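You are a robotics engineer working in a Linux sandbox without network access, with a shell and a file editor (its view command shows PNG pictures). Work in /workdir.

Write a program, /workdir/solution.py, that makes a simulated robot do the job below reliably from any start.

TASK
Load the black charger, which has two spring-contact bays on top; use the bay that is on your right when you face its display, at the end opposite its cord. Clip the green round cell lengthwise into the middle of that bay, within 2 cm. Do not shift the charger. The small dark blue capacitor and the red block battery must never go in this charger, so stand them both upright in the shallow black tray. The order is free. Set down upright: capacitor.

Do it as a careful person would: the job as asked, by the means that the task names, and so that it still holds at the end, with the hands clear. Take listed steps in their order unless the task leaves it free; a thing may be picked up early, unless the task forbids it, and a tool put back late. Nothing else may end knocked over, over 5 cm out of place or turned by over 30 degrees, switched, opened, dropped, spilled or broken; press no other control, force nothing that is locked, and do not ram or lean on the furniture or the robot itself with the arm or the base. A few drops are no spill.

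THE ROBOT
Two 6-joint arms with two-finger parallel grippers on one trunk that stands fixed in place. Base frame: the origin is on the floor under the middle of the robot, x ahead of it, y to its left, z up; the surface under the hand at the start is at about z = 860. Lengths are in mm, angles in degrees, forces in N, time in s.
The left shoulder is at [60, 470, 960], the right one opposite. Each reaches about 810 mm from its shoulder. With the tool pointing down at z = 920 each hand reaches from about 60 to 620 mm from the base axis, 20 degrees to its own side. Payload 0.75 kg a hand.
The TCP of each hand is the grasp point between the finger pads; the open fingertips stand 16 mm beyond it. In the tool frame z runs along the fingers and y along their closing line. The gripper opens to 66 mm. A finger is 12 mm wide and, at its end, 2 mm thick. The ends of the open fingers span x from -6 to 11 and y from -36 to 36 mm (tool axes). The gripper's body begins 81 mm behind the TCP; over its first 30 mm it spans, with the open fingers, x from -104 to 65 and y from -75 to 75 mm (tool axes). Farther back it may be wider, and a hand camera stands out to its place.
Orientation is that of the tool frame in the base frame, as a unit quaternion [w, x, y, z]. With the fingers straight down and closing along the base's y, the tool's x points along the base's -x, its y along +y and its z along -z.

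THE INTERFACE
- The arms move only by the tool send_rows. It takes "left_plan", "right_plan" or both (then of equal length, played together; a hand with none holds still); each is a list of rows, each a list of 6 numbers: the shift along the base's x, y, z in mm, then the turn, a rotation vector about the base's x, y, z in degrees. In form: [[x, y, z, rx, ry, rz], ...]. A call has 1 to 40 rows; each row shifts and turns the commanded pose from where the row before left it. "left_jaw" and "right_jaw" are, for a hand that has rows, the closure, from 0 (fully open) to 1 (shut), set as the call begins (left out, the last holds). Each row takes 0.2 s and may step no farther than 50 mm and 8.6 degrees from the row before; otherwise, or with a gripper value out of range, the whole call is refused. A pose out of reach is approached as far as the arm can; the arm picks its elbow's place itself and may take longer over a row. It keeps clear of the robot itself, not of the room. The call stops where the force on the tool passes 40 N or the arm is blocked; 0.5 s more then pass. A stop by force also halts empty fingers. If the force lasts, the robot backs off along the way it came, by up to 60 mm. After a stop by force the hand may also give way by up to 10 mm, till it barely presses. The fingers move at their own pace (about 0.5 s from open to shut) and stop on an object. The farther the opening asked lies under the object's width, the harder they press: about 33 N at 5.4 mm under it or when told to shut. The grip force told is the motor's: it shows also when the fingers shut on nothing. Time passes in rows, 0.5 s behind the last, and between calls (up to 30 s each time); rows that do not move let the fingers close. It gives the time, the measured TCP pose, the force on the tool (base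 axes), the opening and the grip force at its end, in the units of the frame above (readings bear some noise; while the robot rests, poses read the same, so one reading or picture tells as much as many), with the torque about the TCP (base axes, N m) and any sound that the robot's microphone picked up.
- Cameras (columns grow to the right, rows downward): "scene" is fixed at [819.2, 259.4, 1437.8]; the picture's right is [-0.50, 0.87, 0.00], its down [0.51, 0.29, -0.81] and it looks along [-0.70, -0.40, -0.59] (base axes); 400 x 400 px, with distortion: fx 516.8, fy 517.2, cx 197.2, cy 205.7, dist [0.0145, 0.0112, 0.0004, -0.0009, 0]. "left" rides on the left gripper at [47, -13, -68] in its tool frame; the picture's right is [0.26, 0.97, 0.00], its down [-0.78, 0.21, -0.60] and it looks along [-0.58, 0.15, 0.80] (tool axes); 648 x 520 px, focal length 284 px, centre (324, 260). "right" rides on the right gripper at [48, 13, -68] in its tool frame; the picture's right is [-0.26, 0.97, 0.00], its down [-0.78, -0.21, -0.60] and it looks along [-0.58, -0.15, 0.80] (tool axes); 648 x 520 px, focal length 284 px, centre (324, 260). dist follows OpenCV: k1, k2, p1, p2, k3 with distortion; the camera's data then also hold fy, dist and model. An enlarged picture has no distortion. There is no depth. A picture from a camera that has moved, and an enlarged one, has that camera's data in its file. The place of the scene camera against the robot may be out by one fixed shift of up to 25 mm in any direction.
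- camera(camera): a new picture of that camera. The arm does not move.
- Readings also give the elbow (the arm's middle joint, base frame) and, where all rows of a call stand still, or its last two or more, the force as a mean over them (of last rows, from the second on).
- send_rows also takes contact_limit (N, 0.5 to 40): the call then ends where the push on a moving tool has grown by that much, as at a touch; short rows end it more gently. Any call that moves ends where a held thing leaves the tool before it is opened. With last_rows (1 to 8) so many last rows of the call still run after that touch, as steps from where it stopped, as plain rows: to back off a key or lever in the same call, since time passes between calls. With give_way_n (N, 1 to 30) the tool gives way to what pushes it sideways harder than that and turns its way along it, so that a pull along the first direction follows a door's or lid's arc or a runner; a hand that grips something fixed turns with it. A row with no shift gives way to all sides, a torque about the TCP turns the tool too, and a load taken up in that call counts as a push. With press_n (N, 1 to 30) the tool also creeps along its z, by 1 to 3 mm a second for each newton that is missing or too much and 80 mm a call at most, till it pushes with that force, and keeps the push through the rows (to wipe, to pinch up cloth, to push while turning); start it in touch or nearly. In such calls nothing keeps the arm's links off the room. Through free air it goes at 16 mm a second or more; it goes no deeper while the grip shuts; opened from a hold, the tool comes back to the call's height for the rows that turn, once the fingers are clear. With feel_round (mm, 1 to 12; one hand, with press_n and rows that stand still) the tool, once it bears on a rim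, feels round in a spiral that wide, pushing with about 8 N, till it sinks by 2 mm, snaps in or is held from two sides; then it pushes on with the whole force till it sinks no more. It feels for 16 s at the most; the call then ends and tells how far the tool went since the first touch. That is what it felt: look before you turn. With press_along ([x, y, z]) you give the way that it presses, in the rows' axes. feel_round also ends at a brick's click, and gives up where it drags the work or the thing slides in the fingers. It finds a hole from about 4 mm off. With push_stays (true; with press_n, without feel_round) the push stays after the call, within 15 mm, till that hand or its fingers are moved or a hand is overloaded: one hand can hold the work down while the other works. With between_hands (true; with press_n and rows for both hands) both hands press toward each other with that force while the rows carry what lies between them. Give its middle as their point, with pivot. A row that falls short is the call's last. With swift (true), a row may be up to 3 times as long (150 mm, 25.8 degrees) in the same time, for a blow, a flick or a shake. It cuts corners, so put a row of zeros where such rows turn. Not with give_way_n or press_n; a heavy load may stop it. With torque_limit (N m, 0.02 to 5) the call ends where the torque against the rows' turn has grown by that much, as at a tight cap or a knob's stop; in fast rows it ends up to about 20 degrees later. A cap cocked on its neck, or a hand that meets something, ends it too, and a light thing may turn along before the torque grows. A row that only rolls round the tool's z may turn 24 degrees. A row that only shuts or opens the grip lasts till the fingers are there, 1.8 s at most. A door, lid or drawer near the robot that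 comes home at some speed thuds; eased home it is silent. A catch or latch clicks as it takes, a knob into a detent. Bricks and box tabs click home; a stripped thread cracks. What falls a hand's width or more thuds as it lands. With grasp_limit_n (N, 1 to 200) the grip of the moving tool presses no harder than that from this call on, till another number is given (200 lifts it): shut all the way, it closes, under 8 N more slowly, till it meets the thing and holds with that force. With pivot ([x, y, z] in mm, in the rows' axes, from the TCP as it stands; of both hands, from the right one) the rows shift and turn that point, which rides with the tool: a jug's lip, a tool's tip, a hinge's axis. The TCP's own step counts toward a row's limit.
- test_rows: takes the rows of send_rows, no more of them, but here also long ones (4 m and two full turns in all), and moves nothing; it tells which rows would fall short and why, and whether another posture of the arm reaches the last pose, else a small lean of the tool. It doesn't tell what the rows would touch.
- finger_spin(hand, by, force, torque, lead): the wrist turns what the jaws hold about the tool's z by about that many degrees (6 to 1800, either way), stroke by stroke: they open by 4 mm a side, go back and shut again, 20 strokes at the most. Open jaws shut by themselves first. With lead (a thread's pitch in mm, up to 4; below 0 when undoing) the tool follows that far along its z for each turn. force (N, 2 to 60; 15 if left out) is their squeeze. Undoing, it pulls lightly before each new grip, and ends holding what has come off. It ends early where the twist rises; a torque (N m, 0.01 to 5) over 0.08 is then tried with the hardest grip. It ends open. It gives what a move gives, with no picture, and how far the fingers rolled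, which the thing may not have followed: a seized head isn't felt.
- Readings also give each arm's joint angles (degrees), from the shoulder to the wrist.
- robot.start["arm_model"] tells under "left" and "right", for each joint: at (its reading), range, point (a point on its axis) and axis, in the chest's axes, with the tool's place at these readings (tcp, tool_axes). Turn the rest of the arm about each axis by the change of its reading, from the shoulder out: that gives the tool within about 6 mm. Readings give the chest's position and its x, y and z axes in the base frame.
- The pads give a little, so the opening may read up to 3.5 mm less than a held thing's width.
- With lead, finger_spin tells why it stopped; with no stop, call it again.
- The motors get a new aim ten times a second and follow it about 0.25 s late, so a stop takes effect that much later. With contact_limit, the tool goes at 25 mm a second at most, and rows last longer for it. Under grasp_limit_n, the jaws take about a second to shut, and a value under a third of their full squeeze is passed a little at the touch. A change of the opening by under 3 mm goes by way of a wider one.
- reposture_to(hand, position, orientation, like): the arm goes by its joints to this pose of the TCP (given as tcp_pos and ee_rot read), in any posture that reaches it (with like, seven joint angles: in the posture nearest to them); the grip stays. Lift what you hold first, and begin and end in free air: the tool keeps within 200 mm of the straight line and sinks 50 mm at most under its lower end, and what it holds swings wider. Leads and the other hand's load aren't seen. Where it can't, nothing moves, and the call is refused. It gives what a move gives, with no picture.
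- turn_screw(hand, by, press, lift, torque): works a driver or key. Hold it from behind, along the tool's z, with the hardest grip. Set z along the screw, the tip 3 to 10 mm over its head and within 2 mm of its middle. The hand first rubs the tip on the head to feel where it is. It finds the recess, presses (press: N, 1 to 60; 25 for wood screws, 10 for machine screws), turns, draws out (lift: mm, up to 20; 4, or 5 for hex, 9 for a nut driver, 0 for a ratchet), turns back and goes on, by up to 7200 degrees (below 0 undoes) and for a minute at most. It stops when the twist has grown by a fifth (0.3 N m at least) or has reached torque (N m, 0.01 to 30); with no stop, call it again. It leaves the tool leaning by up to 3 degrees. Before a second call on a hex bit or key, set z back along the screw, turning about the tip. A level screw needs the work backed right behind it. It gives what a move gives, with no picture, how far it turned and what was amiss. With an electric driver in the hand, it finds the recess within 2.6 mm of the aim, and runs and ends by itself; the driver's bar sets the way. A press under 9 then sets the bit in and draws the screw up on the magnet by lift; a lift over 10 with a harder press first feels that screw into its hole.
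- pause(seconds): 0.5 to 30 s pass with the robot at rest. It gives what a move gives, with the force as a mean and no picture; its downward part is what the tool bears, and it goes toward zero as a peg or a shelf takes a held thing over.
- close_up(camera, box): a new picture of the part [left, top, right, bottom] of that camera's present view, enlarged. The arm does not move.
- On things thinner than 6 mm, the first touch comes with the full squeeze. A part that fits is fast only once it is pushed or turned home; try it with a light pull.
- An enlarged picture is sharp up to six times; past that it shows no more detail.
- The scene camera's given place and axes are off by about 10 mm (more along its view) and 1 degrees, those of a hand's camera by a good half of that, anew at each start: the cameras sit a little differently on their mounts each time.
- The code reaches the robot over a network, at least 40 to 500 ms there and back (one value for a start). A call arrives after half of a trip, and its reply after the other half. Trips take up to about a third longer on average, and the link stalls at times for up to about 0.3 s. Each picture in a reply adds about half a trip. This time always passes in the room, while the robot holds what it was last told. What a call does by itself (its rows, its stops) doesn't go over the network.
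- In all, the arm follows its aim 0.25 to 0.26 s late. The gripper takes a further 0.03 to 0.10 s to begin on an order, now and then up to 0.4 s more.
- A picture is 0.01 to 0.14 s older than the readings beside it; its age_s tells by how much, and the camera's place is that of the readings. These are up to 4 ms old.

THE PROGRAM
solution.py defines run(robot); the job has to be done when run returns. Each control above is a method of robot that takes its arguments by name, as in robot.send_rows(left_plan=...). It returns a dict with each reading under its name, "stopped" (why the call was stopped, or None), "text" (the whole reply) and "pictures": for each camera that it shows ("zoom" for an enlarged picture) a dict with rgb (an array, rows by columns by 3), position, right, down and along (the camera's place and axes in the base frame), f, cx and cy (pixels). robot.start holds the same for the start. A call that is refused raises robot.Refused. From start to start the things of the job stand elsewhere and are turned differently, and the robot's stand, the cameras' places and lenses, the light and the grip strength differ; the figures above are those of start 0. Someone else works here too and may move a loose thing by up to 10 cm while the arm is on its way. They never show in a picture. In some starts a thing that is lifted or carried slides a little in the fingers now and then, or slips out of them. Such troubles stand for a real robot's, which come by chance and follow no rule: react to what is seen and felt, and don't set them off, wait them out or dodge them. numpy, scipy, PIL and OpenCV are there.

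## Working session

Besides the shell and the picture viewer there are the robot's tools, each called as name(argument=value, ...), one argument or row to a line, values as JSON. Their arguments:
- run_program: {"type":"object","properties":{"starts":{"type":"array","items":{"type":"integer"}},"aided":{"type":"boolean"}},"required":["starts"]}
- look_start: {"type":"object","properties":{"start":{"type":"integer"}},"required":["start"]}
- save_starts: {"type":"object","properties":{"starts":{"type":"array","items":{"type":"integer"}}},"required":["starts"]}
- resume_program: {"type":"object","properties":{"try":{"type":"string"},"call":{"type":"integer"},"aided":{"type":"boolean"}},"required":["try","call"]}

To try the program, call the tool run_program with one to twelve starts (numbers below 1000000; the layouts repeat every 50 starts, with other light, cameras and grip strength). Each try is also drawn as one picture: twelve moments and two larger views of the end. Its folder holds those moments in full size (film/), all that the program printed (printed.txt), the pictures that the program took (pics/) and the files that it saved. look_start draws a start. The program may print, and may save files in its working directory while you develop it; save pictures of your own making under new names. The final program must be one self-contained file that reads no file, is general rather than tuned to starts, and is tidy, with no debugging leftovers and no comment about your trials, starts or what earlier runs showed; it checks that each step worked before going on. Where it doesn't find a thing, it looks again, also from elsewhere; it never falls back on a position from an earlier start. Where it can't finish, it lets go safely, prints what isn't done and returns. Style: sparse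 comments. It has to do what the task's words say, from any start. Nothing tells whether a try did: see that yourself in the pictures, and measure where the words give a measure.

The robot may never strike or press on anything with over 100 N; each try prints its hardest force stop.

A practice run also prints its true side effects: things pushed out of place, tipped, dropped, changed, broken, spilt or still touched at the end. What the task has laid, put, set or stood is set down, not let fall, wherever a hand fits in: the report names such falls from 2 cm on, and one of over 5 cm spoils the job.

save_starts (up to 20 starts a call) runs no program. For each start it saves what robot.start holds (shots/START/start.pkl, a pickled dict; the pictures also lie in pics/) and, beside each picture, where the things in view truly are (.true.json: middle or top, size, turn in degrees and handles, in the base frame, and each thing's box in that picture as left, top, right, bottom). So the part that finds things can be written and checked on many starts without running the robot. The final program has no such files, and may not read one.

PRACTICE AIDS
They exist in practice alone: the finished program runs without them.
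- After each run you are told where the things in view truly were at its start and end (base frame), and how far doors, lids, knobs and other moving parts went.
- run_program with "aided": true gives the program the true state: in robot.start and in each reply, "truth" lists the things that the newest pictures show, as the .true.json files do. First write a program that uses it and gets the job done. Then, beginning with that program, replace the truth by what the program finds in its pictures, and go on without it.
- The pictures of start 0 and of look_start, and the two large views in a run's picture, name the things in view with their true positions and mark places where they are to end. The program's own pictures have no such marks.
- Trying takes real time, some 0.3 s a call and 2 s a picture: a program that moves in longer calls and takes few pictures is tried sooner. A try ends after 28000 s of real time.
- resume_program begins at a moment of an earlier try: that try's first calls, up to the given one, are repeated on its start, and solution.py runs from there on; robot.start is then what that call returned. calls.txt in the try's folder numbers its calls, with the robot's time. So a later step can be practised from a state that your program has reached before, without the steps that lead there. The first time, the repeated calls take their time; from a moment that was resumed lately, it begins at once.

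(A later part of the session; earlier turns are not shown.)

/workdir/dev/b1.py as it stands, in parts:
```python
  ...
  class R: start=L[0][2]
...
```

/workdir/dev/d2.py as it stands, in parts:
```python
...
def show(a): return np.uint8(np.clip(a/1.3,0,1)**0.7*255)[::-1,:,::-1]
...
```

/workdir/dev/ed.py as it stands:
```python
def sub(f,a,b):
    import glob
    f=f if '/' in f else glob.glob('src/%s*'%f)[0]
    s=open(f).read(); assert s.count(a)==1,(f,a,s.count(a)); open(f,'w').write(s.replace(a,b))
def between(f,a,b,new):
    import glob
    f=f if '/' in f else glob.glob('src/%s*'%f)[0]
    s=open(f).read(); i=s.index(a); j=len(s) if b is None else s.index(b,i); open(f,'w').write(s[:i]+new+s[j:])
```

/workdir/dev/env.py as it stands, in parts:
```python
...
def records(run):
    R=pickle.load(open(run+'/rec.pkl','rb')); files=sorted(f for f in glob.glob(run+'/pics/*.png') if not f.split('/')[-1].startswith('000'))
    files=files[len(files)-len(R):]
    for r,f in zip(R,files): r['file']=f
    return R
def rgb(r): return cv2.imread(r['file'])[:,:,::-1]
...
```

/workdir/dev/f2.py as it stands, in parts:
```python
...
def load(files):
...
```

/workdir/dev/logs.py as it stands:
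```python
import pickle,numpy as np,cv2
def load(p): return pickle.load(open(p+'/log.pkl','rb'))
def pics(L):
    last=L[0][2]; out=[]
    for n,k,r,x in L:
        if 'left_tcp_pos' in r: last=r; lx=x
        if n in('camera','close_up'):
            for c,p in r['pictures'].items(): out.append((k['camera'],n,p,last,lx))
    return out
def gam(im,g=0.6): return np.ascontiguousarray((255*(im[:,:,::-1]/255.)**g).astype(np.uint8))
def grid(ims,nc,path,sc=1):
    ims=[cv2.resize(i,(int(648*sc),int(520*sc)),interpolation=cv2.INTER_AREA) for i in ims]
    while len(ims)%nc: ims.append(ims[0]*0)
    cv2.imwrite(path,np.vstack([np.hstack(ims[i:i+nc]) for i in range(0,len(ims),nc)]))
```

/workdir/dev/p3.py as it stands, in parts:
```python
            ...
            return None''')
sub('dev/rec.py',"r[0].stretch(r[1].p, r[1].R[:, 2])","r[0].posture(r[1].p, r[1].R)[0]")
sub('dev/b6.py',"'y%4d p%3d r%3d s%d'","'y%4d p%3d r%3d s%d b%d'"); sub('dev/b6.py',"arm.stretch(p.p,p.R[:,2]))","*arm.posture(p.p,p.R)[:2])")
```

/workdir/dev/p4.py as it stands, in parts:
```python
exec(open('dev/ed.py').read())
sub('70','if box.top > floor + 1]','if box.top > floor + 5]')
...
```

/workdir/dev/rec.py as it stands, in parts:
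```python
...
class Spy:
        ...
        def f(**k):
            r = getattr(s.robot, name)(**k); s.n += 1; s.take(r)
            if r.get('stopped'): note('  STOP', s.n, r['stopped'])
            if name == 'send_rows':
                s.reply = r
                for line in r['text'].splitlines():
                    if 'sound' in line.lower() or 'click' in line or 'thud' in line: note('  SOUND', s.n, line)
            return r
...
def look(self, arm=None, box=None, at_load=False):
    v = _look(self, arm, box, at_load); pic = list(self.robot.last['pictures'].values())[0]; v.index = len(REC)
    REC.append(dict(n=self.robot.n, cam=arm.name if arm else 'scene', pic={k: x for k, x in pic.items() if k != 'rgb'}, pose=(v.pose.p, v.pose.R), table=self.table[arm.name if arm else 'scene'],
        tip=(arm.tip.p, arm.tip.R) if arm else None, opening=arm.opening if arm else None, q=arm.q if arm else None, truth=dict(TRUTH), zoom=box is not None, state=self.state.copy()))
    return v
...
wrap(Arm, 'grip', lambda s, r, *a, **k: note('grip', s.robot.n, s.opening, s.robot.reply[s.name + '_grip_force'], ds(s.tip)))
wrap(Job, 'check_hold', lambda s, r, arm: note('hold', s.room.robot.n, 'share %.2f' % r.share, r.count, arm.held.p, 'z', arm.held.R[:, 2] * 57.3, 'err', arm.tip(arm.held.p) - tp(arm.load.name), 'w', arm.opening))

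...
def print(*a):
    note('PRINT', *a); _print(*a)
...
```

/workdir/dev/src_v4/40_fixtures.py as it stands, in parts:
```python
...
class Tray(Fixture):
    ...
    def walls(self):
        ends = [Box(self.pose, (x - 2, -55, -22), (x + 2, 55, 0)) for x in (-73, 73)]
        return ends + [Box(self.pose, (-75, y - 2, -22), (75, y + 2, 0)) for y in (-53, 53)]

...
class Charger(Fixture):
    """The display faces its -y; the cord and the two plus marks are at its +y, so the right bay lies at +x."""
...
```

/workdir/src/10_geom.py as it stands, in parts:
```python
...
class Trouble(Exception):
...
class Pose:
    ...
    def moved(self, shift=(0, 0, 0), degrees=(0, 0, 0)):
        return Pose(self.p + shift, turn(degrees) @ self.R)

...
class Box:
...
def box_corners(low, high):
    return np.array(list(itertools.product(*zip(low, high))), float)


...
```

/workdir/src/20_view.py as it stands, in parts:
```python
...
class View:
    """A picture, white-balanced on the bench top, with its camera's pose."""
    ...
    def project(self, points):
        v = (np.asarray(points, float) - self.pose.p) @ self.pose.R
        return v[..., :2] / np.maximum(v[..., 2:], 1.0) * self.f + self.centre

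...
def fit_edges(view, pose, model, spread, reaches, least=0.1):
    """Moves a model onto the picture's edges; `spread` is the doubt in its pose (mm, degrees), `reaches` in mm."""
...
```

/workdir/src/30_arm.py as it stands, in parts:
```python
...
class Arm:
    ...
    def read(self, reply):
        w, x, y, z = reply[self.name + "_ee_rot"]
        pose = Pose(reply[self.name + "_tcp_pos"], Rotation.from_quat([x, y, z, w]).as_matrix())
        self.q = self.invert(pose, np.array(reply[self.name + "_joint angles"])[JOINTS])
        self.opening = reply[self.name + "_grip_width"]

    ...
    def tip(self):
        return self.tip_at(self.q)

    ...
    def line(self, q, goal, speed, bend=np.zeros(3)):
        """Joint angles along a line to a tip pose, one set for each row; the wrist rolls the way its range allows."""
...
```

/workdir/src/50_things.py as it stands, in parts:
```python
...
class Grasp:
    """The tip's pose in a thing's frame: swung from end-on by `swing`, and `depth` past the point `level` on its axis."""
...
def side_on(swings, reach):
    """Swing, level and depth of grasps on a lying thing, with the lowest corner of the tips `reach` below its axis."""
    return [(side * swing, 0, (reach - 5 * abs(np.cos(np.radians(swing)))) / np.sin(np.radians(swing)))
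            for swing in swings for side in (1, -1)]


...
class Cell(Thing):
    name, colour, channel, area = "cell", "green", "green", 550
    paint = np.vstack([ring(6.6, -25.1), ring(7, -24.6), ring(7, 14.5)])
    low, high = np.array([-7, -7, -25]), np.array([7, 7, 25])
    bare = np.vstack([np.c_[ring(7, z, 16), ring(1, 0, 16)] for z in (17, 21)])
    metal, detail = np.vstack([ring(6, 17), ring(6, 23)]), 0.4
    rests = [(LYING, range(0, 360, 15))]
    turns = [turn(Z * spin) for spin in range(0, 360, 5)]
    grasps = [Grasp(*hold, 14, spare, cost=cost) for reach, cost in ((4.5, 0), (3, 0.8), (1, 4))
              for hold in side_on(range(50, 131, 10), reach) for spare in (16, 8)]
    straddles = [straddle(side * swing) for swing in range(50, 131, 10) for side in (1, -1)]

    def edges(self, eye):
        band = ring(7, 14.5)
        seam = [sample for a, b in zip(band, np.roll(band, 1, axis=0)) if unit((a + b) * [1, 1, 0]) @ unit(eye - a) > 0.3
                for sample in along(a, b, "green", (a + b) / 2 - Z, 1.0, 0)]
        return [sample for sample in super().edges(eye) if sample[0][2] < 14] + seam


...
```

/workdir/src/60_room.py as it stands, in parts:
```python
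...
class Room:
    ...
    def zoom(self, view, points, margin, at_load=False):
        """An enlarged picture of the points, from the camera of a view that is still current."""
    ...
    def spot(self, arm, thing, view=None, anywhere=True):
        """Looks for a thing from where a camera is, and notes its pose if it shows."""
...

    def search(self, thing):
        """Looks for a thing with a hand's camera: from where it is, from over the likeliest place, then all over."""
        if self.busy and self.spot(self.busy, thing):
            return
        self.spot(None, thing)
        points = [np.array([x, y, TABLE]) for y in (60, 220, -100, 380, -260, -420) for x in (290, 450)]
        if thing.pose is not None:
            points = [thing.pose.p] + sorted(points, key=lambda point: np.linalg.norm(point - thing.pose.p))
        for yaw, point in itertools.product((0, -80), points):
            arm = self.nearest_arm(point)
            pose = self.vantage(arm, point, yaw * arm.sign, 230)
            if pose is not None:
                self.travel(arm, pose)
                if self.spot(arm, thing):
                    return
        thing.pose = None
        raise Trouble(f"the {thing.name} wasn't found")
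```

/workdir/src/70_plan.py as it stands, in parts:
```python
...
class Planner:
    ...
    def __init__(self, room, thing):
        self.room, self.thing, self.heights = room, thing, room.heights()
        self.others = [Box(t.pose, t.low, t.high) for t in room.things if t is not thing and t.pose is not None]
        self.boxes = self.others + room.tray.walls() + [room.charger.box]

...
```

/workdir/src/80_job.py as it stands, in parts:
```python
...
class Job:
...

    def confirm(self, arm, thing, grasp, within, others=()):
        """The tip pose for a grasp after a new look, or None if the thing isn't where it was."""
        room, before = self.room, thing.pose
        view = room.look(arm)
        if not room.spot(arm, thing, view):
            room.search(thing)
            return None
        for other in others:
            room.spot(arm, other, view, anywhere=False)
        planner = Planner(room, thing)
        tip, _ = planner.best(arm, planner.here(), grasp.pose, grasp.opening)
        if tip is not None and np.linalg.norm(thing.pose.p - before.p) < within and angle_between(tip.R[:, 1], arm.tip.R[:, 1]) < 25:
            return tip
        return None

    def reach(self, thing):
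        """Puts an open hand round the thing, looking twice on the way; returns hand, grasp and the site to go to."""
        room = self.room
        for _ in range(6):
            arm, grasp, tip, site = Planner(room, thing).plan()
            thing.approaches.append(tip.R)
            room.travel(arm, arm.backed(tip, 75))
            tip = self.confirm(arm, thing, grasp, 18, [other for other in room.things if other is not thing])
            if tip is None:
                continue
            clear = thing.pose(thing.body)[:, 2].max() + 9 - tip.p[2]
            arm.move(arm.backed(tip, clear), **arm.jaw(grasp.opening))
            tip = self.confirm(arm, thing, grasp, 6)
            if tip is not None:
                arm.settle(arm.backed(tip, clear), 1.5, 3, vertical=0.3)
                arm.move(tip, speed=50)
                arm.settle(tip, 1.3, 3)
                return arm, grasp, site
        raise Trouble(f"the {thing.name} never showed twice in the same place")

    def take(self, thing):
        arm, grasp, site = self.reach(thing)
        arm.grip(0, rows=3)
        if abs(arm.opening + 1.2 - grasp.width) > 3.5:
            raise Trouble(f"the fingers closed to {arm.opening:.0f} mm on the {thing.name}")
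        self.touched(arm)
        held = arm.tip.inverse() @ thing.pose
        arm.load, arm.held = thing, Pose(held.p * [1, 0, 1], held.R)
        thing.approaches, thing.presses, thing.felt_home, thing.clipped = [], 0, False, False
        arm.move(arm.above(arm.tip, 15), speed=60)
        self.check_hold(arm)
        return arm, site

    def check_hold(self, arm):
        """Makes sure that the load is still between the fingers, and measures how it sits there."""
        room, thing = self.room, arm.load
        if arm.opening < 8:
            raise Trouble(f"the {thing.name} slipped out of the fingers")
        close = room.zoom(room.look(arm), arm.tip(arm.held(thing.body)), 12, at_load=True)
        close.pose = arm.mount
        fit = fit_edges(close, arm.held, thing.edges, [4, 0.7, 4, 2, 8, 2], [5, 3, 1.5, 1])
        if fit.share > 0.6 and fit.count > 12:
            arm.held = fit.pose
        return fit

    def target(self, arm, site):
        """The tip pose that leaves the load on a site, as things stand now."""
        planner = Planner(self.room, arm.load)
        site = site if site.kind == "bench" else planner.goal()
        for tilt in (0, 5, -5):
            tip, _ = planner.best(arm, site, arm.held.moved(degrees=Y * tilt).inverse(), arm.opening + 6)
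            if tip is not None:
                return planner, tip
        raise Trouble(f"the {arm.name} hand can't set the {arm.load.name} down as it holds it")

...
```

```bash
cd /workdir; sl(){ awk -v A=$2 -v B=$3 '$2>=A && $2<=B' runs/$1/notes.txt | grep -v "False$" | grep -v ^settle | cut -c1-170; }; sl 028_start30 250 400
```

```text
hold 251 share 1.00 44 [ 1.3  0.  -1.5] z [57.3 -0.1 -0.8] err [ 2.6 -1.  -1.7] w 12.3
route 251 [281.5  -0.4 923.7] y-89 p0 r0 > [451.1  99.1 929.7] y-89 p-14 r0 [ 0. -0.  0.]
DROP 252 cell [401.7  68.7 929.5] y-89 p-10 r0
    ~ 253 rechargeable cell 399 72 910 yaw -2.0 tilt 0
grip 254 0.0 26.0 [446.5  95.1 927.6] y-89 p-14 r0
LAY 255 model [-153.2  -98.4  -36.6] true [-29. -29.  27.] [903.0, 917.0]
grip 256 7.8 0.1 [446.7  95.1 927.8] y-89 p-14 r0
spot 260 left cell True [402.4  72.4 907.5] z [0. 1. 0.] err [ 3.4  0.4 -2.5]
learn 262 left charger share 0.96 134 miss [-2.6  1.4 -2.5 -0.1 -0.1  1. ] surprise 17.1 True [430.  102.7   1.5]
spot 264 left cell True [400.4  73.8 907.8] z [0. 1. 0.] err [ 1.4  1.8 -2.2]
spot 267 left cell True [401.2  74.  908.6] z [0. 1. 0.] err [ 2.2  2.  -1.4]
spot 270 left cell True [401.3  73.9 910.2] z [0. 1. 0.] err [2.3 1.9 0.2]
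spot 274 left cell True [400.8  74.1 909.2] z [0. 1. 0.] err [ 1.8  2.1 -0.8]
spot 277 left cell True [400.7  73.2 908.5] z [0. 1. 0.] err [ 1.7  1.2 -1.5]
PLAN 277 cell left open 30 [400.6  73.8 903.3] y-91 p0 r2 bay cost 1.9
spot 280 left cell True [400.5  73.9 909.1] z [0. 1. 0.] err [ 1.5  1.9 -0.9]
spot 281 left battery True [ 355.8 -145.6  887.9] z [-0. -0.  1.] err [ 4.8  2.4 -0.1]
spot 282 left capacitor True [ 415.8 -148.6  876.3] z [0. 0. 1.] err [ 4.8 -0.6 -2.7]
spot 285 left cell True [400.9  74.7 910.1] z [0. 1. 0.] err [1.9 2.7 0.1]
    ~ 290 CHARGER 424 100 883 yaw -3.0 tilt 0
grip 290 18.2 33.4 [400.7  75.5 905.7] y-90 p1 r0
LAY 291 model [-29.8 -27.2   7.6] true [-28. -27.  27.] [903.0, 918.0]
grip 292 26.3 0.0 [400.7  75.5 905.7] y-90 p1 r0
learn 296 left charger share 0.97 132 miss [-4.2 -0.5 -0.7 -0.5  0.7 -3.4] surprise 23.2 True [424.2 104.3  -1.6]
spot 298 left cell True [395.3  76.6 909.3] z [-0.  1.  0.] err [ 0.3  3.6 -0.7]
PLAN 298 cell left open 30 [395.3  76.7 904.8] y-89 p0 r0 bay cost 0.9
spot 301 left cell True [395.8  77.1 909.7] z [-0.  1.  0.] err [ 0.8  4.1 -0.3]
spot 302 left battery True [ 354.8 -142.4  886.6] z [-0. -0.  1.] err [ 3.8  5.6 -1.4]
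spot 303 left capacitor True [ 414.2 -142.5  876.3] z [0. 0. 1.] err [ 3.2  5.5 -2.7]
spot 306 left cell True [395.1  76.9 910.4] z [-0.  1.  0.] err [0.1 3.9 0.4]
    ~ 309 CHARGER 422 100 883 yaw -4.0 tilt 0
grip 309 18.3 32.7 [395.9  77.2 904. ] y-90 p1 r0
LAY 310 model [-28.3 -28.1   7.9] true [-29. -27.  27.] [903.0, 917.0]
grip 311 26.3 0.0 [395.9  77.3 904. ] y-90 p1 r0
learn 315 left charger share 0.97 131 miss [-3.   0.  -0.1 -0.2  0.7 -1.7] surprise 11.1 True [421.4 104.3  -3.1]
spot 317 left cell True [392.1  77.3 909.5] z [-0.  1.  0.] err [-0.9  4.3 -0.5]
PLAN 317 cell left open 30 [392.2  77.4 905. ] y-89 p1 r1 bay cost 0.9
spot 320 left cell True [392.5  77.4 910.7] z [-0.  1.  0.] err [-0.5  4.4  0.7]
spot 321 left battery True [ 355.3 -143.5  888.4] z [-0. -0.  1.] err [4.3 4.5 0.4]
spot 322 left capacitor True [ 415.2 -144.7  877.7] z [0. 0. 1.] err [ 4.2  3.3 -1.3]
spot 325 left cell True [392.4  76.9 910.7] z [-0.  1.  0.] err [-0.6  3.9  0.7]
    ~ 330 CHARGER 418 101 883 yaw -5.0 tilt 0
grip 330 17.6 33.3 [391.   77.1 907.1] y-89 p0 r-1
LAY 331 model [-27.5 -28.9   8.2] true [-29. -27.  27.] [903.0, 918.0]
grip 332 25.9 0.0 [390.6  77.1 906.7] y-88 p0 r-1
learn 336 left charger share 0.97 130 miss [-4.2  0.5  0.3 -0.2  0.6 -1. ] surprise 15.6 True [417.9 104.5  -4. ]
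spot 338 left cell True [387.6  77.2 909.6] z [-0.  1.  0.] err [-0.4  3.2 -0.4]
PLAN 338 cell left open 30 [387.7  77.4 905.1] y92 p-1 r0 bay cost 1.8
spot 341 left cell True [388.8  77.4 908.9] z [-0.  1. -0.] err [ 0.8  3.4 -1.1]
spot 344 left cell True [387.9  78.1 909. ] z [-0.  1. -0.] err [-0.1  4.1 -1. ]
    ~ 347 CHARGER 414 101 883 yaw -5.0 tilt 0
grip 347 17.8 33.4 [387.9  78.  903.4] y92 p0 r-2
LAY 348 model [-28.1 -28.5   6.5] true [-29. -28.  27.] [903.0, 918.0]
    ~ 349 CHARGER 413 100 883 yaw -6.0 tilt 0
grip 349 25.8 0.1 [388.3  78.2 903.9] y92 p0 r-2
learn 353 left charger share 0.96 114 miss [-5.9 -0.1 -0.7 -0.3 -0.2 -1.2] surprise 22.9 True [413.3 104.3  -5. ]
spot 355 left cell True [382.   76.9 907.2] z [-0.  1.  0.] err [ 1.   3.9 -2.8]
learn 359 right tray share 0.93 81 miss [ 0.5  0.  -1.3 -0.5  1.3 -0.7] surprise 3.6 True [ 381.8 -147.2    1.1]
spot 361 right battery True [ 352.  -146.2  888.2] z [-0. -0.  1.] err [1.  1.8 0.2]
ARRIVED 361 battery [-29.8   1.6   6.2] [-0.4 -0.6 57.3] true [-29.   1.  17.] [864.0, 912.0]
learn 363 right tray share 0.94 87 miss [ 0.2 -0.5 -1.5 -0.6  1.3 -0.5] surprise 4.1 True [ 381.8 -147.4    0.9]
spot 365 right capacitor True [ 412.  -146.3  876.4] z [-0. -0.  1.] err [ 1.   1.7 -2.6]
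ARRIVED 365 capacitor [30.3  0.6 -5.6] [-0.2 -0.1 57.3] true [31.  1.  8.] [864.0, 895.0]
learn 369 left charger share 0.97 139 miss [-0.9 -0.4  0.5 -0.1  0.5 -0.1] surprise 3.9 True [412.7 103.7  -5. ]
spot 371 left cell True [381.3  75.9 909.9] z [-0.1  1.   0. ] err [ 0.3  2.9 -0.1]
PLAN 371 cell left open 30 [381.1  76.1 905.4] y92 p-1 r2 bay cost 1.5
spot 374 left cell True [381.7  76.5 908.5] z [-0.  1. -0.] err [ 0.7  3.5 -1.5]
spot 377 left cell True [381.8  75.7 909.7] z [-0.  1. -0.] err [ 0.8  2.7 -0.3]
    ~ 379 CHARGER 412 100 883 yaw -7.0 tilt 0
    ~ 383 CHARGER 417 103 883 yaw -6.0 tilt 0
grip 383 12.5 32.8 [379.6  74.1 906.6] y92 p3 r-1
hold 386 share 1.00 49 [-4.4 -0.  -3.1] z [-57.3  -0.3  -2.3] err [ 0.3  3.9 -1.2] w 12.5
route 386 [379.5  75.3 923. ] y92 p2 r0 > [429.7  97.1 929.7] y85 p16 r0 [ 0. -0.  0.]
learn 389 left charger share 0.99 71 miss [ 4.8  2.1 -0.3  0.1  0.   0.4] surprise 19.7 True [415.2 105.8  -4.3]
hold 391 share 1.00 49 [-4.4  0.1 -3.1] z [-57.2  -0.4  -3.1] err [-1.6  2.7 -0.8] w 12.5
LAY 393 model [17.4  1.7  9.8] true [18.  0. 30.] [900.0, 926.0]
    ~ 394 rechargeable cell 435 102 908 yaw -6.0 tilt 13
grip 394 17.5 0.1 [432.4 101.7 910.8] y85 p17 r0
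learn 398 left charger share 0.99 132 miss [-0.3  0.8 -1.8  0.1 -0.3  0. ] surprise 11.3 True [415.5 106.1  -4.4]
spot 400 left cell True [432.1 105.6 905.6] z [ 0.1  1.  -0.1] err [-2.9  3.6 -2.4]
PRESS 400 left [432.5  99.9 909.6] y85 p9 r0 stretch 527
```

```bash
cd /workdir; sl(){ awk -v A=$2 -v B=$3 '$2>=A && $2<=B' runs/$1/notes.txt | grep -v "False$" | grep -v ^settle | cut -c1-170; }; sl 028_start14 120 150; cat src/40_fixtures.py
```

```text
spot 123 left capacitor True [246.6 104.6 873.2] z [0. 0. 1.] err [ 3.6 -3.4 -1.8]
PLAN 123 capacitor right open 35 [247.  105.9 870.3] y71 p-14 r0 tray cost 2.9
spot 127 right capacitor True [247.5 105.7 870.6] z [-0. -0.  1.] err [ 4.5 -2.3 -4.4]
spot 128 right cell True [368.6  58.8 863.3] z [ 0.  1. -0.] err [ 4.6 -4.2 -3.7]
spot 131 right capacitor True [247.9 106.1 871.2] z [-0. -0.  1.] err [ 4.9 -1.9 -3.8]
grip 133 14.5 23.6 [249.5 108.2 867.9] y71 p-15 r0
hold 136 share 0.95 42 [ 1.   0.  -2.4] z [-14.5   0.5 -55.4] err [ 4.6 -2.1 -6.7] w 14.5
route 136 [249.2 106.4 908.4] y71 p-15 r0 > [ 427.4 -204.3  908.2] y20 p-14 r0 [-0. -0.  0.]
DROP 137 capacitor [318.7 -12.2 908.4] y51 p-13 r0
    ~ 138 capacitor 222 5 868 yaw 144.0 tilt 90
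  SOUND 139 heard: thud
grip 139 0.0 16.7 [347.3 -66.2 909.2] y42 p-14 r0
grip 141 7.8 0.0 [347.6 -67.2 909.1] y42 p-13 r0


# ---------------------------------------------------------------- charger and tray

class Fixture:
    """Something that stays level on the bench. Its frame lies in the middle of its top; `place` is x, y and heading."""

    def __init__(self):
        self.place, self.known = np.zeros(3), False
        self.body = box_corners((*-self.half, -self.height), (*self.half, 0))

    def pose_at(self, place):
        return Pose((place[0], place[1], TABLE + self.height), turn(Z * place[2]))

    @property
    def pose(self):
        return self.pose_at(self.place)

    @property
    def box(self):
        return Box(self.pose, self.body[0], self.body[-1])

    def covers(self, point, margin=0.0):
        return self.known and np.all(np.abs(self.pose.inverse()(point)[:2]) < self.half + margin)

    def outline(self, eye):
        """Top or bottom edge of each side. A side seen at a glancing angle mirrors the bench, so its top edge shows."""
        samples = []
        for normal, way in ((X, Y), (-X, Y), (Y, X), (-Y, X)):
            facing = unit(eye - normal * self.top) @ normal
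            for corner, used in ((self.top, facing < 0.4), (self.foot, facing > 0.22)):
                middle = (normal + Z) * corner
                if used:
                    samples += along(middle - way * corner, middle + way * corner, "grey", self.top * Z - 8 * Z, 4.0, self.radius)
        return samples

    def search(self, view, count=3):
        """Places where a grey patch of this size lies on the bench, the likeliest first."""
        grid = level_grid((140, -620), (720, 620), TABLE + self.height / 2, 4)
        evidence = (np.float32(view.mask("grey")) - view.mask("bench")) * (view.hidden == 0)
        evidence = view.sample(evidence, view.project(grid), 0)
        patch = level_grid((-128, -128), (129, 129), 0, 4)
        scores = []
        for yaw in range(0, 180, 10):
            outside = (np.abs(patch @ turn(Z * yaw))[..., :2] - self.half).max(axis=-1)
            core, rim = outside < -2, (outside > 10) & (outside < 32)
            scores.append(cv2.filter2D(evidence, -1, np.float32(core / core.sum() - rim / rim.sum())))
        best, yaws, poses = np.max(scores, axis=0), 10 * np.argmax(scores, axis=0), []
        while len(poses) < count and best.max() > 0.7:
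            index = np.unravel_index(best.argmax(), best.shape)
            poses.append(self.pose_at((*grid[index][:2], yaws[index])))
            best[np.linalg.norm(grid - grid[index], axis=-1) < 70] = 0
        return poses

    def fit(self, view, guess, slack):
        """`slack` is the doubt that the arm's errors leave in a pose seen there."""
        spread = np.minimum([14, 14, 14, 4, 4, 6], 1.5 * slack + [14, 14, 1, 0.4, 0.4, 6])
        roughs = [fit_edges(view, guess, self.rough_edges, spread, reaches) for reaches in ([14, 8, 5, 3], [4, 3])]
        fits = [fit_edges(view, rough.pose, self.edges, 2 * spread, [2.5, 1.5, 1, 0.6]) for rough in roughs]
        return max(fits, key=lambda fit: fit.count)


class Tray(Fixture):
    name, half, height, floor = "tray", np.array([75.0, 55.0]), 22.0, TABLE + 3.8
    top, foot, radius = np.array([74.5, 54.5, -0.5]), np.array([74.0, 54.0, -20.0]), 10.0
    least_share, least_count, blur = 0.72, 45, np.array([1.2] * 3 + [0.8] * 3)

    def edges(self, eye):
        return self.outline(eye)

    rough_edges = edges

    def walls(self):
        ends = [Box(self.pose, (x - 2, -55, -22), (x + 2, 55, 0)) for x in (-73, 73)]
        return ends + [Box(self.pose, (-75, y - 2, -22), (75, y + 2, 0)) for y in (-53, 53)]

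    def guesses(self, view, guess):
        flipped = self.known and guess.R[:, 0] @ self.pose.R[:, 0] < 0
        return [guess @ Pose(shift, turn(Z * 180 * flipped)) for shift in (0 * X, 24 * X, -24 * X, 24 * Y, -24 * Y)]


class Charger(Fixture):
    """The display faces its -y; the cord and the two plus marks are at its +y, so the right bay lies at +x."""

    name, half, height, floor = "charger", np.array([42.0, 48.0]), 42.5, TABLE + 42.5
    top, foot, radius = np.array([41.8, 47.7, -0.3]), np.array([41.4, 47.6, -38.0]), 4.0
    marks = np.array([[-17.5, 34.36, 0], [17.5, 34.36, 0]])
    least_share, least_count, blur = 0.65, 55, np.array([0.4] * 3 + [0.2] * 3)

    def in_bay(self, rise, slope):
        """Pose of a cell in the right bay, plus to plus, with its middle above its seat and its minus end sloping up."""
        return self.pose @ Pose((17.5, 0, 0.5 + rise), turn(-X * (90 + slope)))

    @property
    def seated(self):
        return self.in_bay(0, 0)

    def deck_edges(self, eye):
        """The two plus marks and, from near by, the seams across the deck at both ends of the bays."""
        samples = []
        for mark, quarter in itertools.product(self.marks, range(4)):
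            stroke, side = turn(Z * 90 * quarter)[:, :2].T
            for flank in (mark - 0.79 * side, mark + 0.79 * side):
                samples += along(flank + 1.1 * stroke, flank + 2.7 * stroke, "light", mark + 2 * stroke, 0.8, 0)
            samples.append((mark + 3.09 * stroke, side, "light", mark))
        for y, (left, right), side in itertools.product((-26.35, 26.35), ((-41, -27), (-8, 8), (27, 41)), (-0.5, 0.5)):
            if np.linalg.norm(eye - Y * y) < 150:
                samples += along((left, y + side, -0.1), (right, y + side, -0.1), "faint", np.array([left, y + 20 * side, 0]), 4.0)
        return samples

    def rough_edges(self, eye):
        """Without the display's side where that shows, since the display's frame looks like an outline."""
        return [sample for sample in self.outline(eye) if sample[0][1] > -47 or eye[1] > -47] + self.deck_edges(eye)

    def edges(self, eye):
        samples = self.outline(eye) + self.deck_edges(eye)
        for x, outward in ((-26.24, -1), (-8.7, 1), (8.7, -1), (26.24, 1)):
            if (eye[0] - x) * outward < -0.12 * eye[2]:
                samples += along((x, -23, -0.2), (x, 23, -0.2), "light", np.array([x + 9 * outward, 0, 0]), 4.0)
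        return samples

    def guesses(self, view, guess):
        """Poses in which two white marks of the right size and spacing lie on a grey box."""
        size = int(1.6 * view.scale(guess.p)) * 2 + 3
        light = view.channel("light")
        ground = cv2.morphologyEx(light, cv2.MORPH_OPEN, np.ones((size, size), np.uint8))
        white = (light - ground > 0.3) & (light > 1.45 * ground) & (light > 0.7) & (np.abs(view.channel("red")) < 0.7)
        _, _, stats, centres = cv2.connectedComponentsWithStats(np.uint8(white & (view.hidden == 0)))
        grey = np.where(view.hidden, np.nan, view.mask("grey"))

        def greyness(points):
            return np.nanmean(np.r_[0, view.sample(grey, view.project(points)[None])[0]])

        marks, hits = [], []
        for (_, _, width, height, area), centre in zip(stats[1:], centres[1:] + 0.5):
            point = view.on_level(centre, guess.p[2])
            scale = view.scale(point)
            if 3 < max(width, height) / scale < 11 and 3 < area / scale ** 2 < 40 and greyness(point + ring(6, 0)) > 0.75:
                marks.append(point)
        top = level_grid((-36, -42), (37, 43), 0, 12).reshape(-1, 3)
        for a, b in itertools.permutations(marks[:40], 2):
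            if 30 < np.linalg.norm(b - a) < 40:
                middle = (a + b) / 2
                pose = Pose(middle, turn(Z * heading(b - a))) @ Pose(-self.marks.mean(axis=0))
                if greyness(pose(top)) > 0.8:
                    body, grown = (view.fill(np.zeros_like(view.hidden), pose(self.body), m * view.scale(middle)) for m in (0, 8))
                    hits.append((np.nanmean(grey[body > 0]) - np.nanmean(np.r_[1, grey[grown > body]]), pose))
        poses = [pose for _, pose in sorted(hits, key=lambda hit: -hit[0])]
        if not self.known:
            return poses[:4]
        kept = Pose(guess.p, self.pose.R)
        shifts = sorted((seen - mark for seen in marks for mark in kept(self.marks)), key=np.linalg.norm)
        poses = [pose for pose in poses if pose.R[:, 1] @ kept.R[:, 1] > 0.5][:2]
        return poses + [kept] + [kept.moved(shift) for shift in shifts[:2] if np.linalg.norm(shift) < 15]
```

```bash
cd /workdir; cat src/20_view.py
```

```text
# ---------------------------------------------------------------- pictures

TABLE_TINT = np.exp([0.16, 0.0, -0.30])
MIXES = {"grey": (-2.0, 0, 1.5), "green": (-2.0, 2.0, 0), "light": (0.33, 0.33, 0.33), "faint": (0.9, 0.9, 0.9),
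         "dark": (-0.5, -0.5, 0.25)}


def table_colour(rgb):
    """Median colour of the tan bench top in a picture."""
    log = np.log(rgb[::3, ::3].astype(np.float32) + 6)
    a, b = log[..., 0] - log[..., 1], log[..., 1] - log[..., 2]
    tan = (a > 0.02) & (a < 0.35) & (b > 0.14) & (b < 0.55) & (log[..., 1] > 4.2)
    return np.exp(np.median(log[tan], axis=0)) if tan.mean() > 0.03 else None


def coloured(name, rgb):
    """Which of these white-balanced colours are of the named kind."""
    red, green, blue = np.moveaxis(np.log(rgb), -1, 0)
    a, b = red - green, green - blue
    return {"green": lambda: (a < -0.2) & (b > 0.08) & (b < 0.75),
            "red": lambda: (a > 0.45) & (b < 0.5),
            "blue": lambda: (b < -0.14) & (a > -0.22) & (a < 0.15) & (green < -0.35),
            "pale": lambda: (np.abs(a) < 0.16) & (np.abs(b - 0.04) < 0.14) & (green > -0.55),
            "grey": lambda: ((a + b < 0.24) | (green < -0.95)) & (a < 0.3) & (a > -0.15) & (b > -0.2),
            "bench": lambda: (a > -0.02) & (a < 0.4) & (a + b > 0.24) & (green > -0.9)}[name]()


def camera_pose(picture):
    axes = np.transpose([picture[name] for name in ("right", "down", "along")])
    return Pose(picture["position"], Rotation.from_matrix(axes).as_matrix())


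class View:
    """A picture, white-balanced on the bench top, with its camera's pose."""

    def __init__(self, picture, pose, table):
        self.pose, self.f = pose, picture["f"]
        self.centre = np.array([picture["cx"], picture["cy"]], float)
        rgb = picture["rgb"]
        if "dist" in picture:
            lens = np.array([[self.f, 0, self.centre[0]], [0, self.f, self.centre[1]], [0, 0, 1]])
            rgb = cv2.undistort(rgb, lens, np.array(picture["dist"], float))
        seen = table_colour(rgb)
        level = table[1] if seen is None else seen[1]
        gain = TABLE_TINT * table[1] / table / level
        self.rgb = (cv2.GaussianBlur(rgb.astype(np.float32), (0, 0), 0.8) + 6) * gain.astype(np.float32)
        self.size = np.array(rgb.shape[1::-1])
        self.hidden = np.zeros(rgb.shape[:2], np.uint8)

    def project(self, points):
        v = (np.asarray(points, float) - self.pose.p) @ self.pose.R
        return v[..., :2] / np.maximum(v[..., 2:], 1.0) * self.f + self.centre

    def ray(self, pixels):
        v = (np.asarray(pixels, float) - self.centre) / self.f
        return np.concatenate([v, np.ones_like(v[..., :1])], axis=-1) @ self.pose.R.T

    def on_level(self, pixels, z):
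        ray = self.ray(pixels)
        return self.pose.p + ray * (z - self.pose.p[2]) / np.minimum(ray[..., 2:], -1e-3)

    def scale(self, point):
        """Pixels per mm at a point."""
        return self.f / max((point - self.pose.p) @ self.pose.R[:, 2], 1.0)

    def channel(self, name):
        if name == "red":
            return np.minimum(2 * np.log(self.rgb[..., 0] / self.rgb[..., 1]), 1.3)
        return self.rgb @ np.float32(MIXES[name])

    def mask(self, name):
        return coloured(name, self.rgb)

    def detail(self):
        """How far each pixel's brightness stands out from that around it."""
        light = np.log(self.channel("light") + 0.1)
        return np.abs(cv2.GaussianBlur(light, (0, 0), 1.5) - cv2.GaussianBlur(light, (0, 0), 4))

    def sample(self, image, pixels, outside=np.nan):
        xy = np.float32(pixels - 0.5)
        return cv2.remap(np.float32(image), xy[..., 0], xy[..., 1], cv2.INTER_LINEAR, borderValue=outside)

    def sees(self, points):
        pixels = self.project(np.atleast_2d(points))
        return self.sample(self.hidden, pixels[None], 1)[0] == 0

    def fill(self, image, points, margin=0.0):
        hull = cv2.convexHull(np.int32(np.clip(self.project(points), -4000, 4000)))
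        cv2.fillConvexPoly(image, hull, 1)
        if margin >= 0.5:
            cv2.polylines(image, [hull], True, 1, int(2 * margin))
        return image

    def hide(self, points, margin=0.0):
        self.fill(self.hidden, points, margin)


def along(a, b, channel, inside, spacing=3.0, trim=1.0):
    """Sample points on a straight edge; the channel is high towards `inside`, or has any step if that is None."""
    a, b = np.array(a, float), np.array(b, float)
    length, way = np.linalg.norm(b - a), unit(b - a)
    count = max(1, round((length - 2 * trim) / spacing))
    return [(a + way * (trim + (length - 2 * trim) * (i + 0.5) / count), way, channel, inside) for i in range(count)]


def outline(points, eye, channel, spacing=3.0):
    """Sample points on the outline of a convex body as seen from `eye`."""
    middle = points.mean(axis=0)
    view = (points - eye) @ turn_between(Z, unit(middle - eye))
    hull = points[cv2.convexHull(np.float32(1000 * view[:, :2] / view[:, 2:]), returnPoints=False)[:, 0]]
    return [sample for a, b in zip(hull, np.roll(hull, 1, axis=0))
            for sample in along(a, b, channel, middle, spacing / np.linalg.norm(np.cross(unit(b - a), unit(a - eye))), 0)]


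def find_edges(view, pose, samples, reach, least):
    """For each sample, the nearest strong step across its edge: model points, normals, pixels found, number visible."""
    points, ways = (np.array([s[i] for s in samples]) for i in (0, 1))
    signed = np.array([s[3] is not None for s in samples])
    inside = np.array([s[0] if s[3] is None else s[3] for s in samples])
    channels = np.array([s[2] for s in samples])
    pixels = view.project(pose(points))
    normals = unit(view.project(pose(points + 0.1 * ways)) - pixels) @ [[0, -1], [1, 0]]
    normals[np.sum(normals * (view.project(pose(points + 0.02 * (inside - points))) - pixels), axis=1) > 0] *= -1
    offsets = np.arange(-reach - 2, reach + 2.01, 0.5)
    lines = pixels[:, None] + offsets[None, :, None] * normals[:, None]
    profile = np.zeros(lines.shape[:2], np.float32)
    for name in set(channels):
        profile[channels == name] = view.sample(view.channel(name), lines[channels == name])
    profile[view.sample(view.hidden, lines, 1) > 0] = np.nan
    steps, offsets = profile[:, :-6] - profile[:, 6:], offsets[3:-3]
    visible = np.isfinite(steps[:, len(offsets) // 2])
    steps = np.nan_to_num(np.where(signed[:, None], steps, np.abs(steps)))
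    score = np.sqrt(np.maximum(steps, 0)) * (1 - 0.4 * (offsets / offsets[-1]) ** 2)
    best = score.argmax(axis=1)
    peak = steps[np.arange(len(best)), best]
    weight = np.maximum(steps - 0.6 * peak[:, None], 0) * (np.abs(offsets - offsets[best, None]) <= 2.5)
    found = pixels + normals * (weight @ offsets / np.maximum(weight.sum(axis=1), 1e-9))[:, None]
    good = visible & (peak > least) & (best > 0) & (best < len(offsets) - 1)
    return points[good], normals[good], found[good], visible.sum()


class Fit:
    def __init__(self, pose, share=0.0, count=0, information=np.zeros((6, 6))):
        self.pose, self.share, self.count, self.information = pose, share, count, information


def fit_edges(view, pose, model, spread, reaches, least=0.1):
    """Moves a model onto the picture's edges; `spread` is the doubt in its pose (mm, degrees), `reaches` in mm."""
    start, prior = pose, np.diag(1 / np.square(spread)) if np.ndim(spread) == 1 else np.linalg.inv(spread)
    for reach in reaches:
        reach = max(reach * view.scale(pose.p), 2.0)
        points, normals, found, visible = find_edges(view, pose, model(pose.inverse()(view.pose.p)), reach, least)
        if len(points) < 8:
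            return Fit(start)
        for width in (max(reach / share, 1.0) for share in (1, 1.5, 2, 3, 4)):
            def miss(trial):
                return np.sum((view.project(trial(points)) - found) * normals, axis=1)
            error = miss(pose)
            slopes = np.array([miss(pose.moved(d[:3], d[3:])) - error for d in 0.01 * np.eye(6)]).T / 0.01
            weight = 1 / (1 + (error / width) ** 2) ** 2 / (3 + width)
            information = slopes.T @ (slopes * weight[:, None])
            step = -np.linalg.solve(information + prior, slopes.T @ (weight * error) + prior @ start.step_to(pose))
            pose = pose.moved(step[:3], step[3:])
    count = int(np.sum(np.abs(error) < max(1.5, 0.42 * view.scale(pose.p))))
    return Fit(pose, count / max(visible, 1), count, information)
```

```bash
cd /workdir; cp -r src dev/src_v5; cat dev/ed.py; python3 - <<'E'
exec(open('dev/ed.py').read())
between('80','    def check_hold(self, arm):','    def target(self, arm, site):','''    def check_hold(self, arm):
        """Makes sure that the load is still between the fingers, and measures how it sits there, or how far it has slid."""
        room, thing, fits = self.room, arm.load, []
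        if arm.opening < 8:
            raise Trouble(f"the {thing.name} slipped out of the fingers")
        view = room.look(arm)
        for slide in (0, 7, 14, 20):
            guess = arm.held.moved(-slide * arm.tip.R[2] * [1, 0, 1])
            close = room.zoom(view, arm.tip(guess(thing.body)), 12, at_load=True)
            close.pose = arm.mount
            fit = fit_edges(close, guess, thing.edges, [4, 0.7, 4, 2, 8, 2], [5, 3, 1.5, 1])
            fits.append((fit.share * (fit.count > 12) - slide / 150, fit.pose))
            if fits[-1][0] > 0.85:
                break
        score, pose = max(fits, key=lambda fit: fit[0])
        if score > 0.6:
            arm.held = pose
        self.fits = fits
        return view

''')
sub('80','''            self.check_hold(arm)
            before, (planner, tip)''','''            room.spot_others(arm, arm.load, self.check_hold(arm))
            before, (planner, tip)''')
sub('80','def confirm(self, arm, thing, grasp, within, others=()):','def confirm(self, arm, thing, grasp, within, with_others=False):')
sub('80','''        for other in others:
            room.spot(arm, other, view, anywhere=False)
''','''        if with_others:
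            room.spot_others(arm, thing, view)
''')
sub('80','self.confirm(arm, thing, grasp, 18, [other for other in room.things if other is not thing])','self.confirm(arm, thing, grasp, 18, with_others=True)')
sub('60','''    def search(self, thing):''','''    def spot_others(self, arm, thing, view):
        for other in self.things:
            if other is not thing:
                self.spot(arm, other, view, anywhere=False)

    def search(self, thing):''')
sub('40','''    def deck_edges(self, eye):''','''    def contacts(self):
        return [Box(self.pose, (x - 5, y - 2, 0), (x + 5, y + 2, 6)) for x in (-17.5, 17.5) for y in (-26, 26)]

    def deck_edges(self, eye):''')
sub('70','room.tray.walls() + [room.charger.box]','room.tray.walls() + room.charger.contacts() + [room.charger.box]')
sub('50','''for spare in (16, 8)]
''','''for spare in (16, 8)]
    grasps += [Grasp(swing, level, depth, 14, 12, cost=5) for swing, _, depth in side_on((70, 90, 110), 3) for level in (-14, 14)]
''')
s=open('dev/rec.py').read()
s=s.replace("""'share %.2f' % r.share, r.count, arm.held.p""","""'share', ' '.join('%.2f' % f[0] for f in s.fits), arm.held.p""")
open('dev/rec.py','w').write(s)
E
cat dev/b6.py; cat dev/rep.py; python3 - <<'E'
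import json
for t in json.load(open('/workdir/shots/0/pics/000_scene.true.json')) if False else []: print(t)
E
ls shots/0 shots/0/pics
```

```text
def sub(f,a,b):
    import glob
    f=f if '/' in f else glob.glob('src/%s*'%f)[0]
    s=open(f).read(); assert s.count(a)==1,(f,a,s.count(a)); open(f,'w').write(s.replace(a,b))
def between(f,a,b,new):
    import glob
    f=f if '/' in f else glob.glob('src/%s*'%f)[0]
    s=open(f).read(); i=s.index(a); j=len(s) if b is None else s.index(b,i); open(f,'w').write(s[:i]+new+s[j:])
exec(open('dev/env.py').read())
lay=pickle.load(open('dev/lay.pkl','rb'))
def desc(arm,p): 
    return 'y%4d p%3d r%3d s%d b%d'%(heading(-p.R[:,0]),np.degrees(np.arcsin(p.R[2,0])),np.degrees(np.arcsin(p.R[2,1])),*arm.posture(p.p,p.R)[:2])
def setup(s):
    class Rob: start=pickle.load(open(f'shots/{s}/start.pkl','rb'))
    room=Room(Rob); L=lay[s]
    for F,n in((room.charger,'cell charger'),(room.tray,'antistatic tray')): F.place[:2]=L[n]['centre'][:2]; F.known=True
    room.clutter.empty[:,:,(room.clutter.points[0,0,:,0]>(185 if L['cell charger']['centre'][0]<450 else 235))]=True
    B,C,E=room.things
    B.pose=Pose([*L['block battery']['centre'][:2],882],turn(Z*L['block battery']['yaw'])); C.pose=Pose([*L['capacitor']['centre'][:2],872.2]); E.pose=Pose(L['rechargeable cell']['centre'],turn(-X*90))
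    return room
if __name__=='__main__':
  for s in map(int,sys.argv[1:]):
    room=setup(s)
    for T in room.things:
        for leg in range(3):
            t=time.time(); P=Planner(room,T)
            try: arm,g,tip,site=P.plan()
            except Trouble as e: print(s,T.name,e); break
            end,c=P.best(arm,site,g.pose,g.width+5); new=end@g.pose.inverse()
            print(s,T.name[:4],arm.name[0],'%.1f'%P.cost,'o%d'%g.opening,desc(arm,tip),'>',site.kind,new.p.round().astype(int),desc(arm,end),'%.1fs'%(time.time()-t)); T.pose=new
            if site.kind!='bench': break
            T.relays+=1
import sys,glob,re
for d in sorted(glob.glob('runs/%s_*'%sys.argv[1])):
    L=open(d+'/notes.txt').read().splitlines()
    plans=[' '.join([l.split()[2][:3],l.split()[3][0],l.split()[-3][:2]]) for l in L if l.startswith('PLAN')]
    print('==',d,[l for l in L if l.startswith('END')][0],'|',', '.join(plans),'| presses',sum(l.startswith('PRESS') for l in L))
    last={}
    for l in L:
        if re.match(r'    ~ \d+ ',l):
            k=re.match(r'\s+~ \d+ (.+?) -?\d+ -?\d+ \d+ yaw',l).group(1)
            if k.strip() not in ('rechargeable cell','capacitor','block battery'): last[k]=last.get(k,[])+[l.strip()]
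        elif re.search('TROUBLE|BUG|NOT|STOP|SOUND|HOME False|Traceback|FELL|FOOL',l): print('  ',l[:165])
    for k,v in last.items(): print('  ',len(v),v[0],'...',v[-1] if len(v)>1 else '')
    import pickle
    T=pickle.load(open(d+'/rec.pkl','rb'))[-1]['truth']
    print('   tilts',[T[k]['tilt'] for k in ('capacitor','block battery')])
shots/0:
pics
start.pkl

shots/0/pics:
000_left.json
000_left.png
000_left.true.json
000_right.json
000_right.png
000_right.true.json
000_scene.json
000_scene.png
000_scene.true.json
```

```bash
cd /workdir; cat dev/env.py; cat > dev/o1.py <<'E'
exec(open('dev/env.py').read())
run=sorted(glob.glob('runs/028_start30'))[0]; R={r['n']:r for r in records(run)}
ims=[]
for n in (296,315,305,389):
    r=R[n]; im=np.ascontiguousarray(gam(rgb(r),0.6)); v=View(dict(r['pic'],rgb=rgb(r)),Pose(*r['pose']),r['table'])
    c=Charger(); c.place[:]=R[n+1 if n+1 in R else n]['state'][24:27]
    for b in c.contacts():
        P=v.project(b.pose(box_corners(b.low,b.high)))
        for i,j in itertools.combinations(range(8),2):
            if bin(i^j).count('1')==1: cv2.line(im,tuple(np.int32(P[i])),tuple(np.int32(P[j])),(255,0,255),1)
    ims.append(cv2.resize(im,(648,520)))
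grid(ims,2,'pics/show.png',1)
E
python3 dev/o1.py
```

```text
import sys,glob,time,json; sys.path.insert(0,'dev')
from logs import *
for f in sorted(glob.glob('src/*.py')): exec(compile(open(f).read(),f,'exec'))
np.set_printoptions(precision=2,suppress=True,linewidth=170)
def draw(im,view,pose,samples,col=(0,0,255)):
    for u in view.project(pose([s[0] for s in samples])):
        cv2.circle(im,tuple(((u-.5)*16).astype(int)),24,col,-1,cv2.LINE_AA,4)
def hull(im,view,P,col=(0,0,255)):
    cv2.polylines(im,[cv2.convexHull(np.int32(np.clip(view.project(P),-4000,4000)))],True,col,1)
def label(im,t): cv2.putText(im,t,(5,30),0,0.9,(0,255,255),2)
def records(run):
    R=pickle.load(open(run+'/rec.pkl','rb')); files=sorted(f for f in glob.glob(run+'/pics/*.png') if not f.split('/')[-1].startswith('000'))
    files=files[len(files)-len(R):]
    for r,f in zip(R,files): r['file']=f
    return R
def rgb(r): return cv2.imread(r['file'])[:,:,::-1]
def view_of(r,pose=None):
    p=dict(r['pic'],rgb=rgb(r)); v=View(p,pose or Pose(*r['pose']),r['table'])
    if r['tip']:
        for side,part in itertools.product((1,-1),(finger,knuckle)): v.hide(Pose(*r['tip'])(part(r['opening'],side)),v.f/110)
    return v

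def hide_green(v):
    m=np.uint8(v.mask('green'))*(v.hidden==0); n,l,st,_=cv2.connectedComponentsWithStats(np.uint8(m))
    if n>1 and st[1:,4].max()>300:
        k=1+st[1:,4].argmax(); v.hidden|=cv2.dilate(np.uint8(l==k),np.ones((21,21),np.uint8))
    return v
```

View /workdir/pics/show.png

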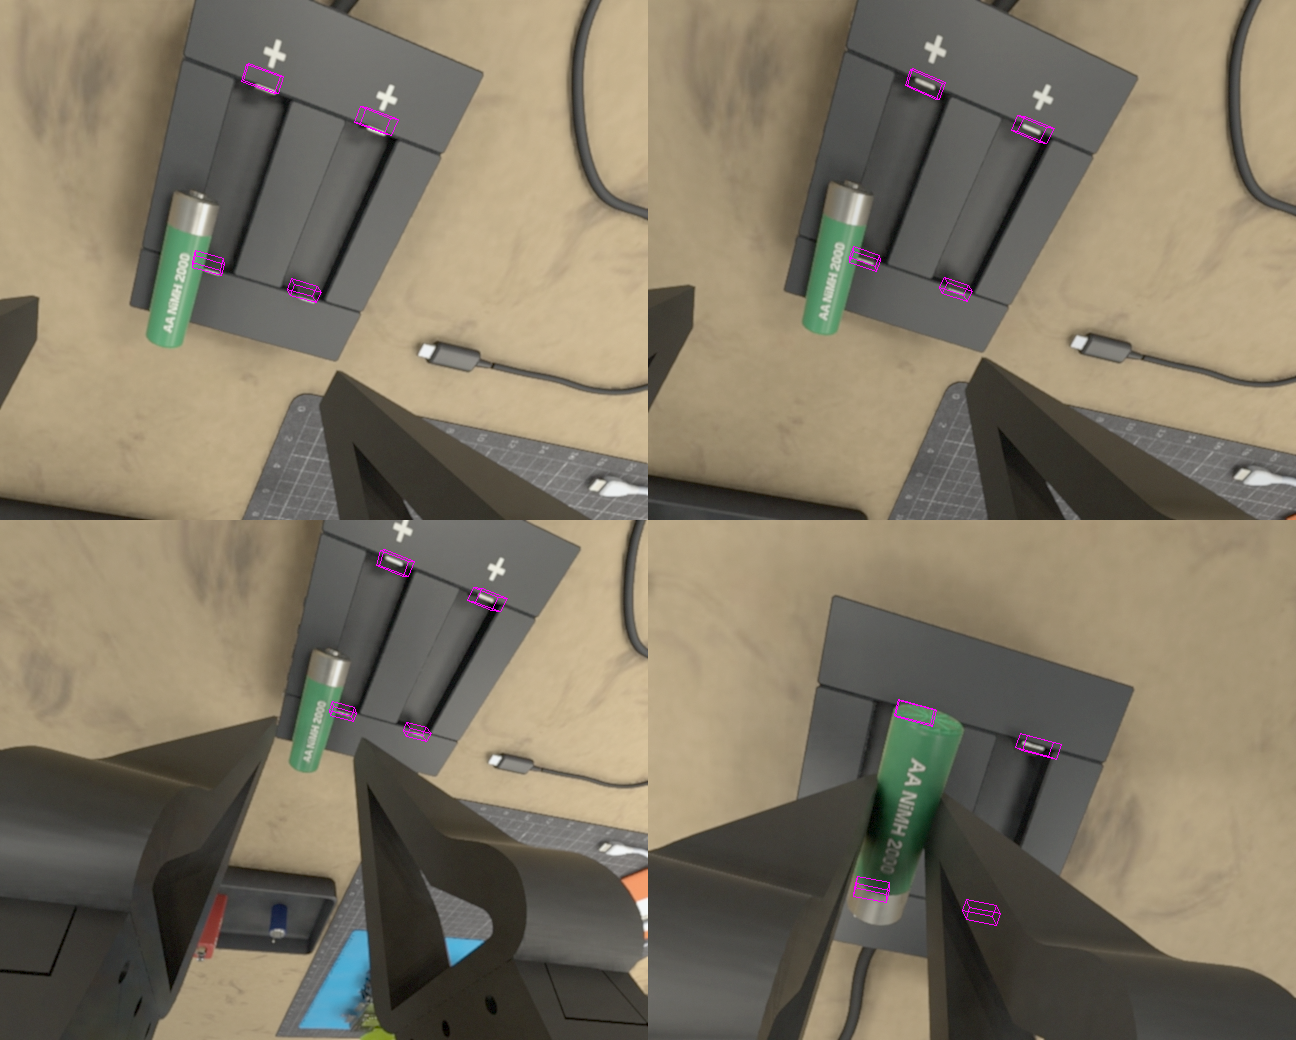

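```bash
cd /workdir; python3 dev/b6.py 3 11 14 33 34 39 27 10 | grep cell; python3 dev/mk.py dev/none.py; cat dev/mk.py
```

```text
3 cell r 11.8 o22 y  98 p-28 r-14 s291 b21 > bay [498   0 911] y 100 p-14 r-19 s572 b61 22.7s
11 cell r 4.9 o30 y  90 p-30 r  0 s482 b50 > bay [448   0 911] y  95 p-15 r -9 s564 b66 3.8s
14 cell l 5.6 o22 y -90 p  0 r 19 s480 b56 > bay [448  50 911] y -90 p-14 r  0 s557 b73 22.5s
33 cell r 8.3 o30 y  90 p -9 r -4 s546 b66 > bench [304   0 867] y  30 p-10 r  0 s512 b62 20.3s
33 cell l 2.8 o30 y  30 p  9 r  0 s542 b76 > bay [498  50 911] y  89 p 23 r -4 s555 b63 4.1s
34 cell l 5.3 o22 y -90 p  0 r 19 s485 b55 > bay [498 100 911] y -90 p-14 r  4 s549 b69 20.7s
39 cell l 1.6 o30 y -90 p  0 r  0 s538 b75 > bay [448 100 911] y -90 p-14 r  0 s525 b68 4.6s
27 cell r 6.6 o30 y -90 p  0 r  0 s554 b78 > bench [260  -8 867] y -30 p  0 r  0 s517 b71 23.0s
27 cell l 1.7 o30 y -30 p  0 r  0 s531 b74 > bay [448  50 911] y -90 p-14 r  0 s557 b73 5.2s
10 cell l 3.8 o30 y  88 p  9 r-10 s563 b65 > bay [448 100 911] y  90 p 24 r  0 s501 b59 3.5s
import sys,glob,base64,zlib
parts=[open(f).read() for f in sorted(glob.glob('src/*.py'))]+[open('dev/rec.py').read()]
if len(sys.argv)>2: parts.append('SNAP=%r\n'%base64.b64encode(zlib.compress(open(sys.argv[2],'rb').read())).decode())
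parts.append(open(sys.argv[1]).read())
open('solution.py','w').write(''.join(parts)); compile(''.join(parts),'s','exec')
```

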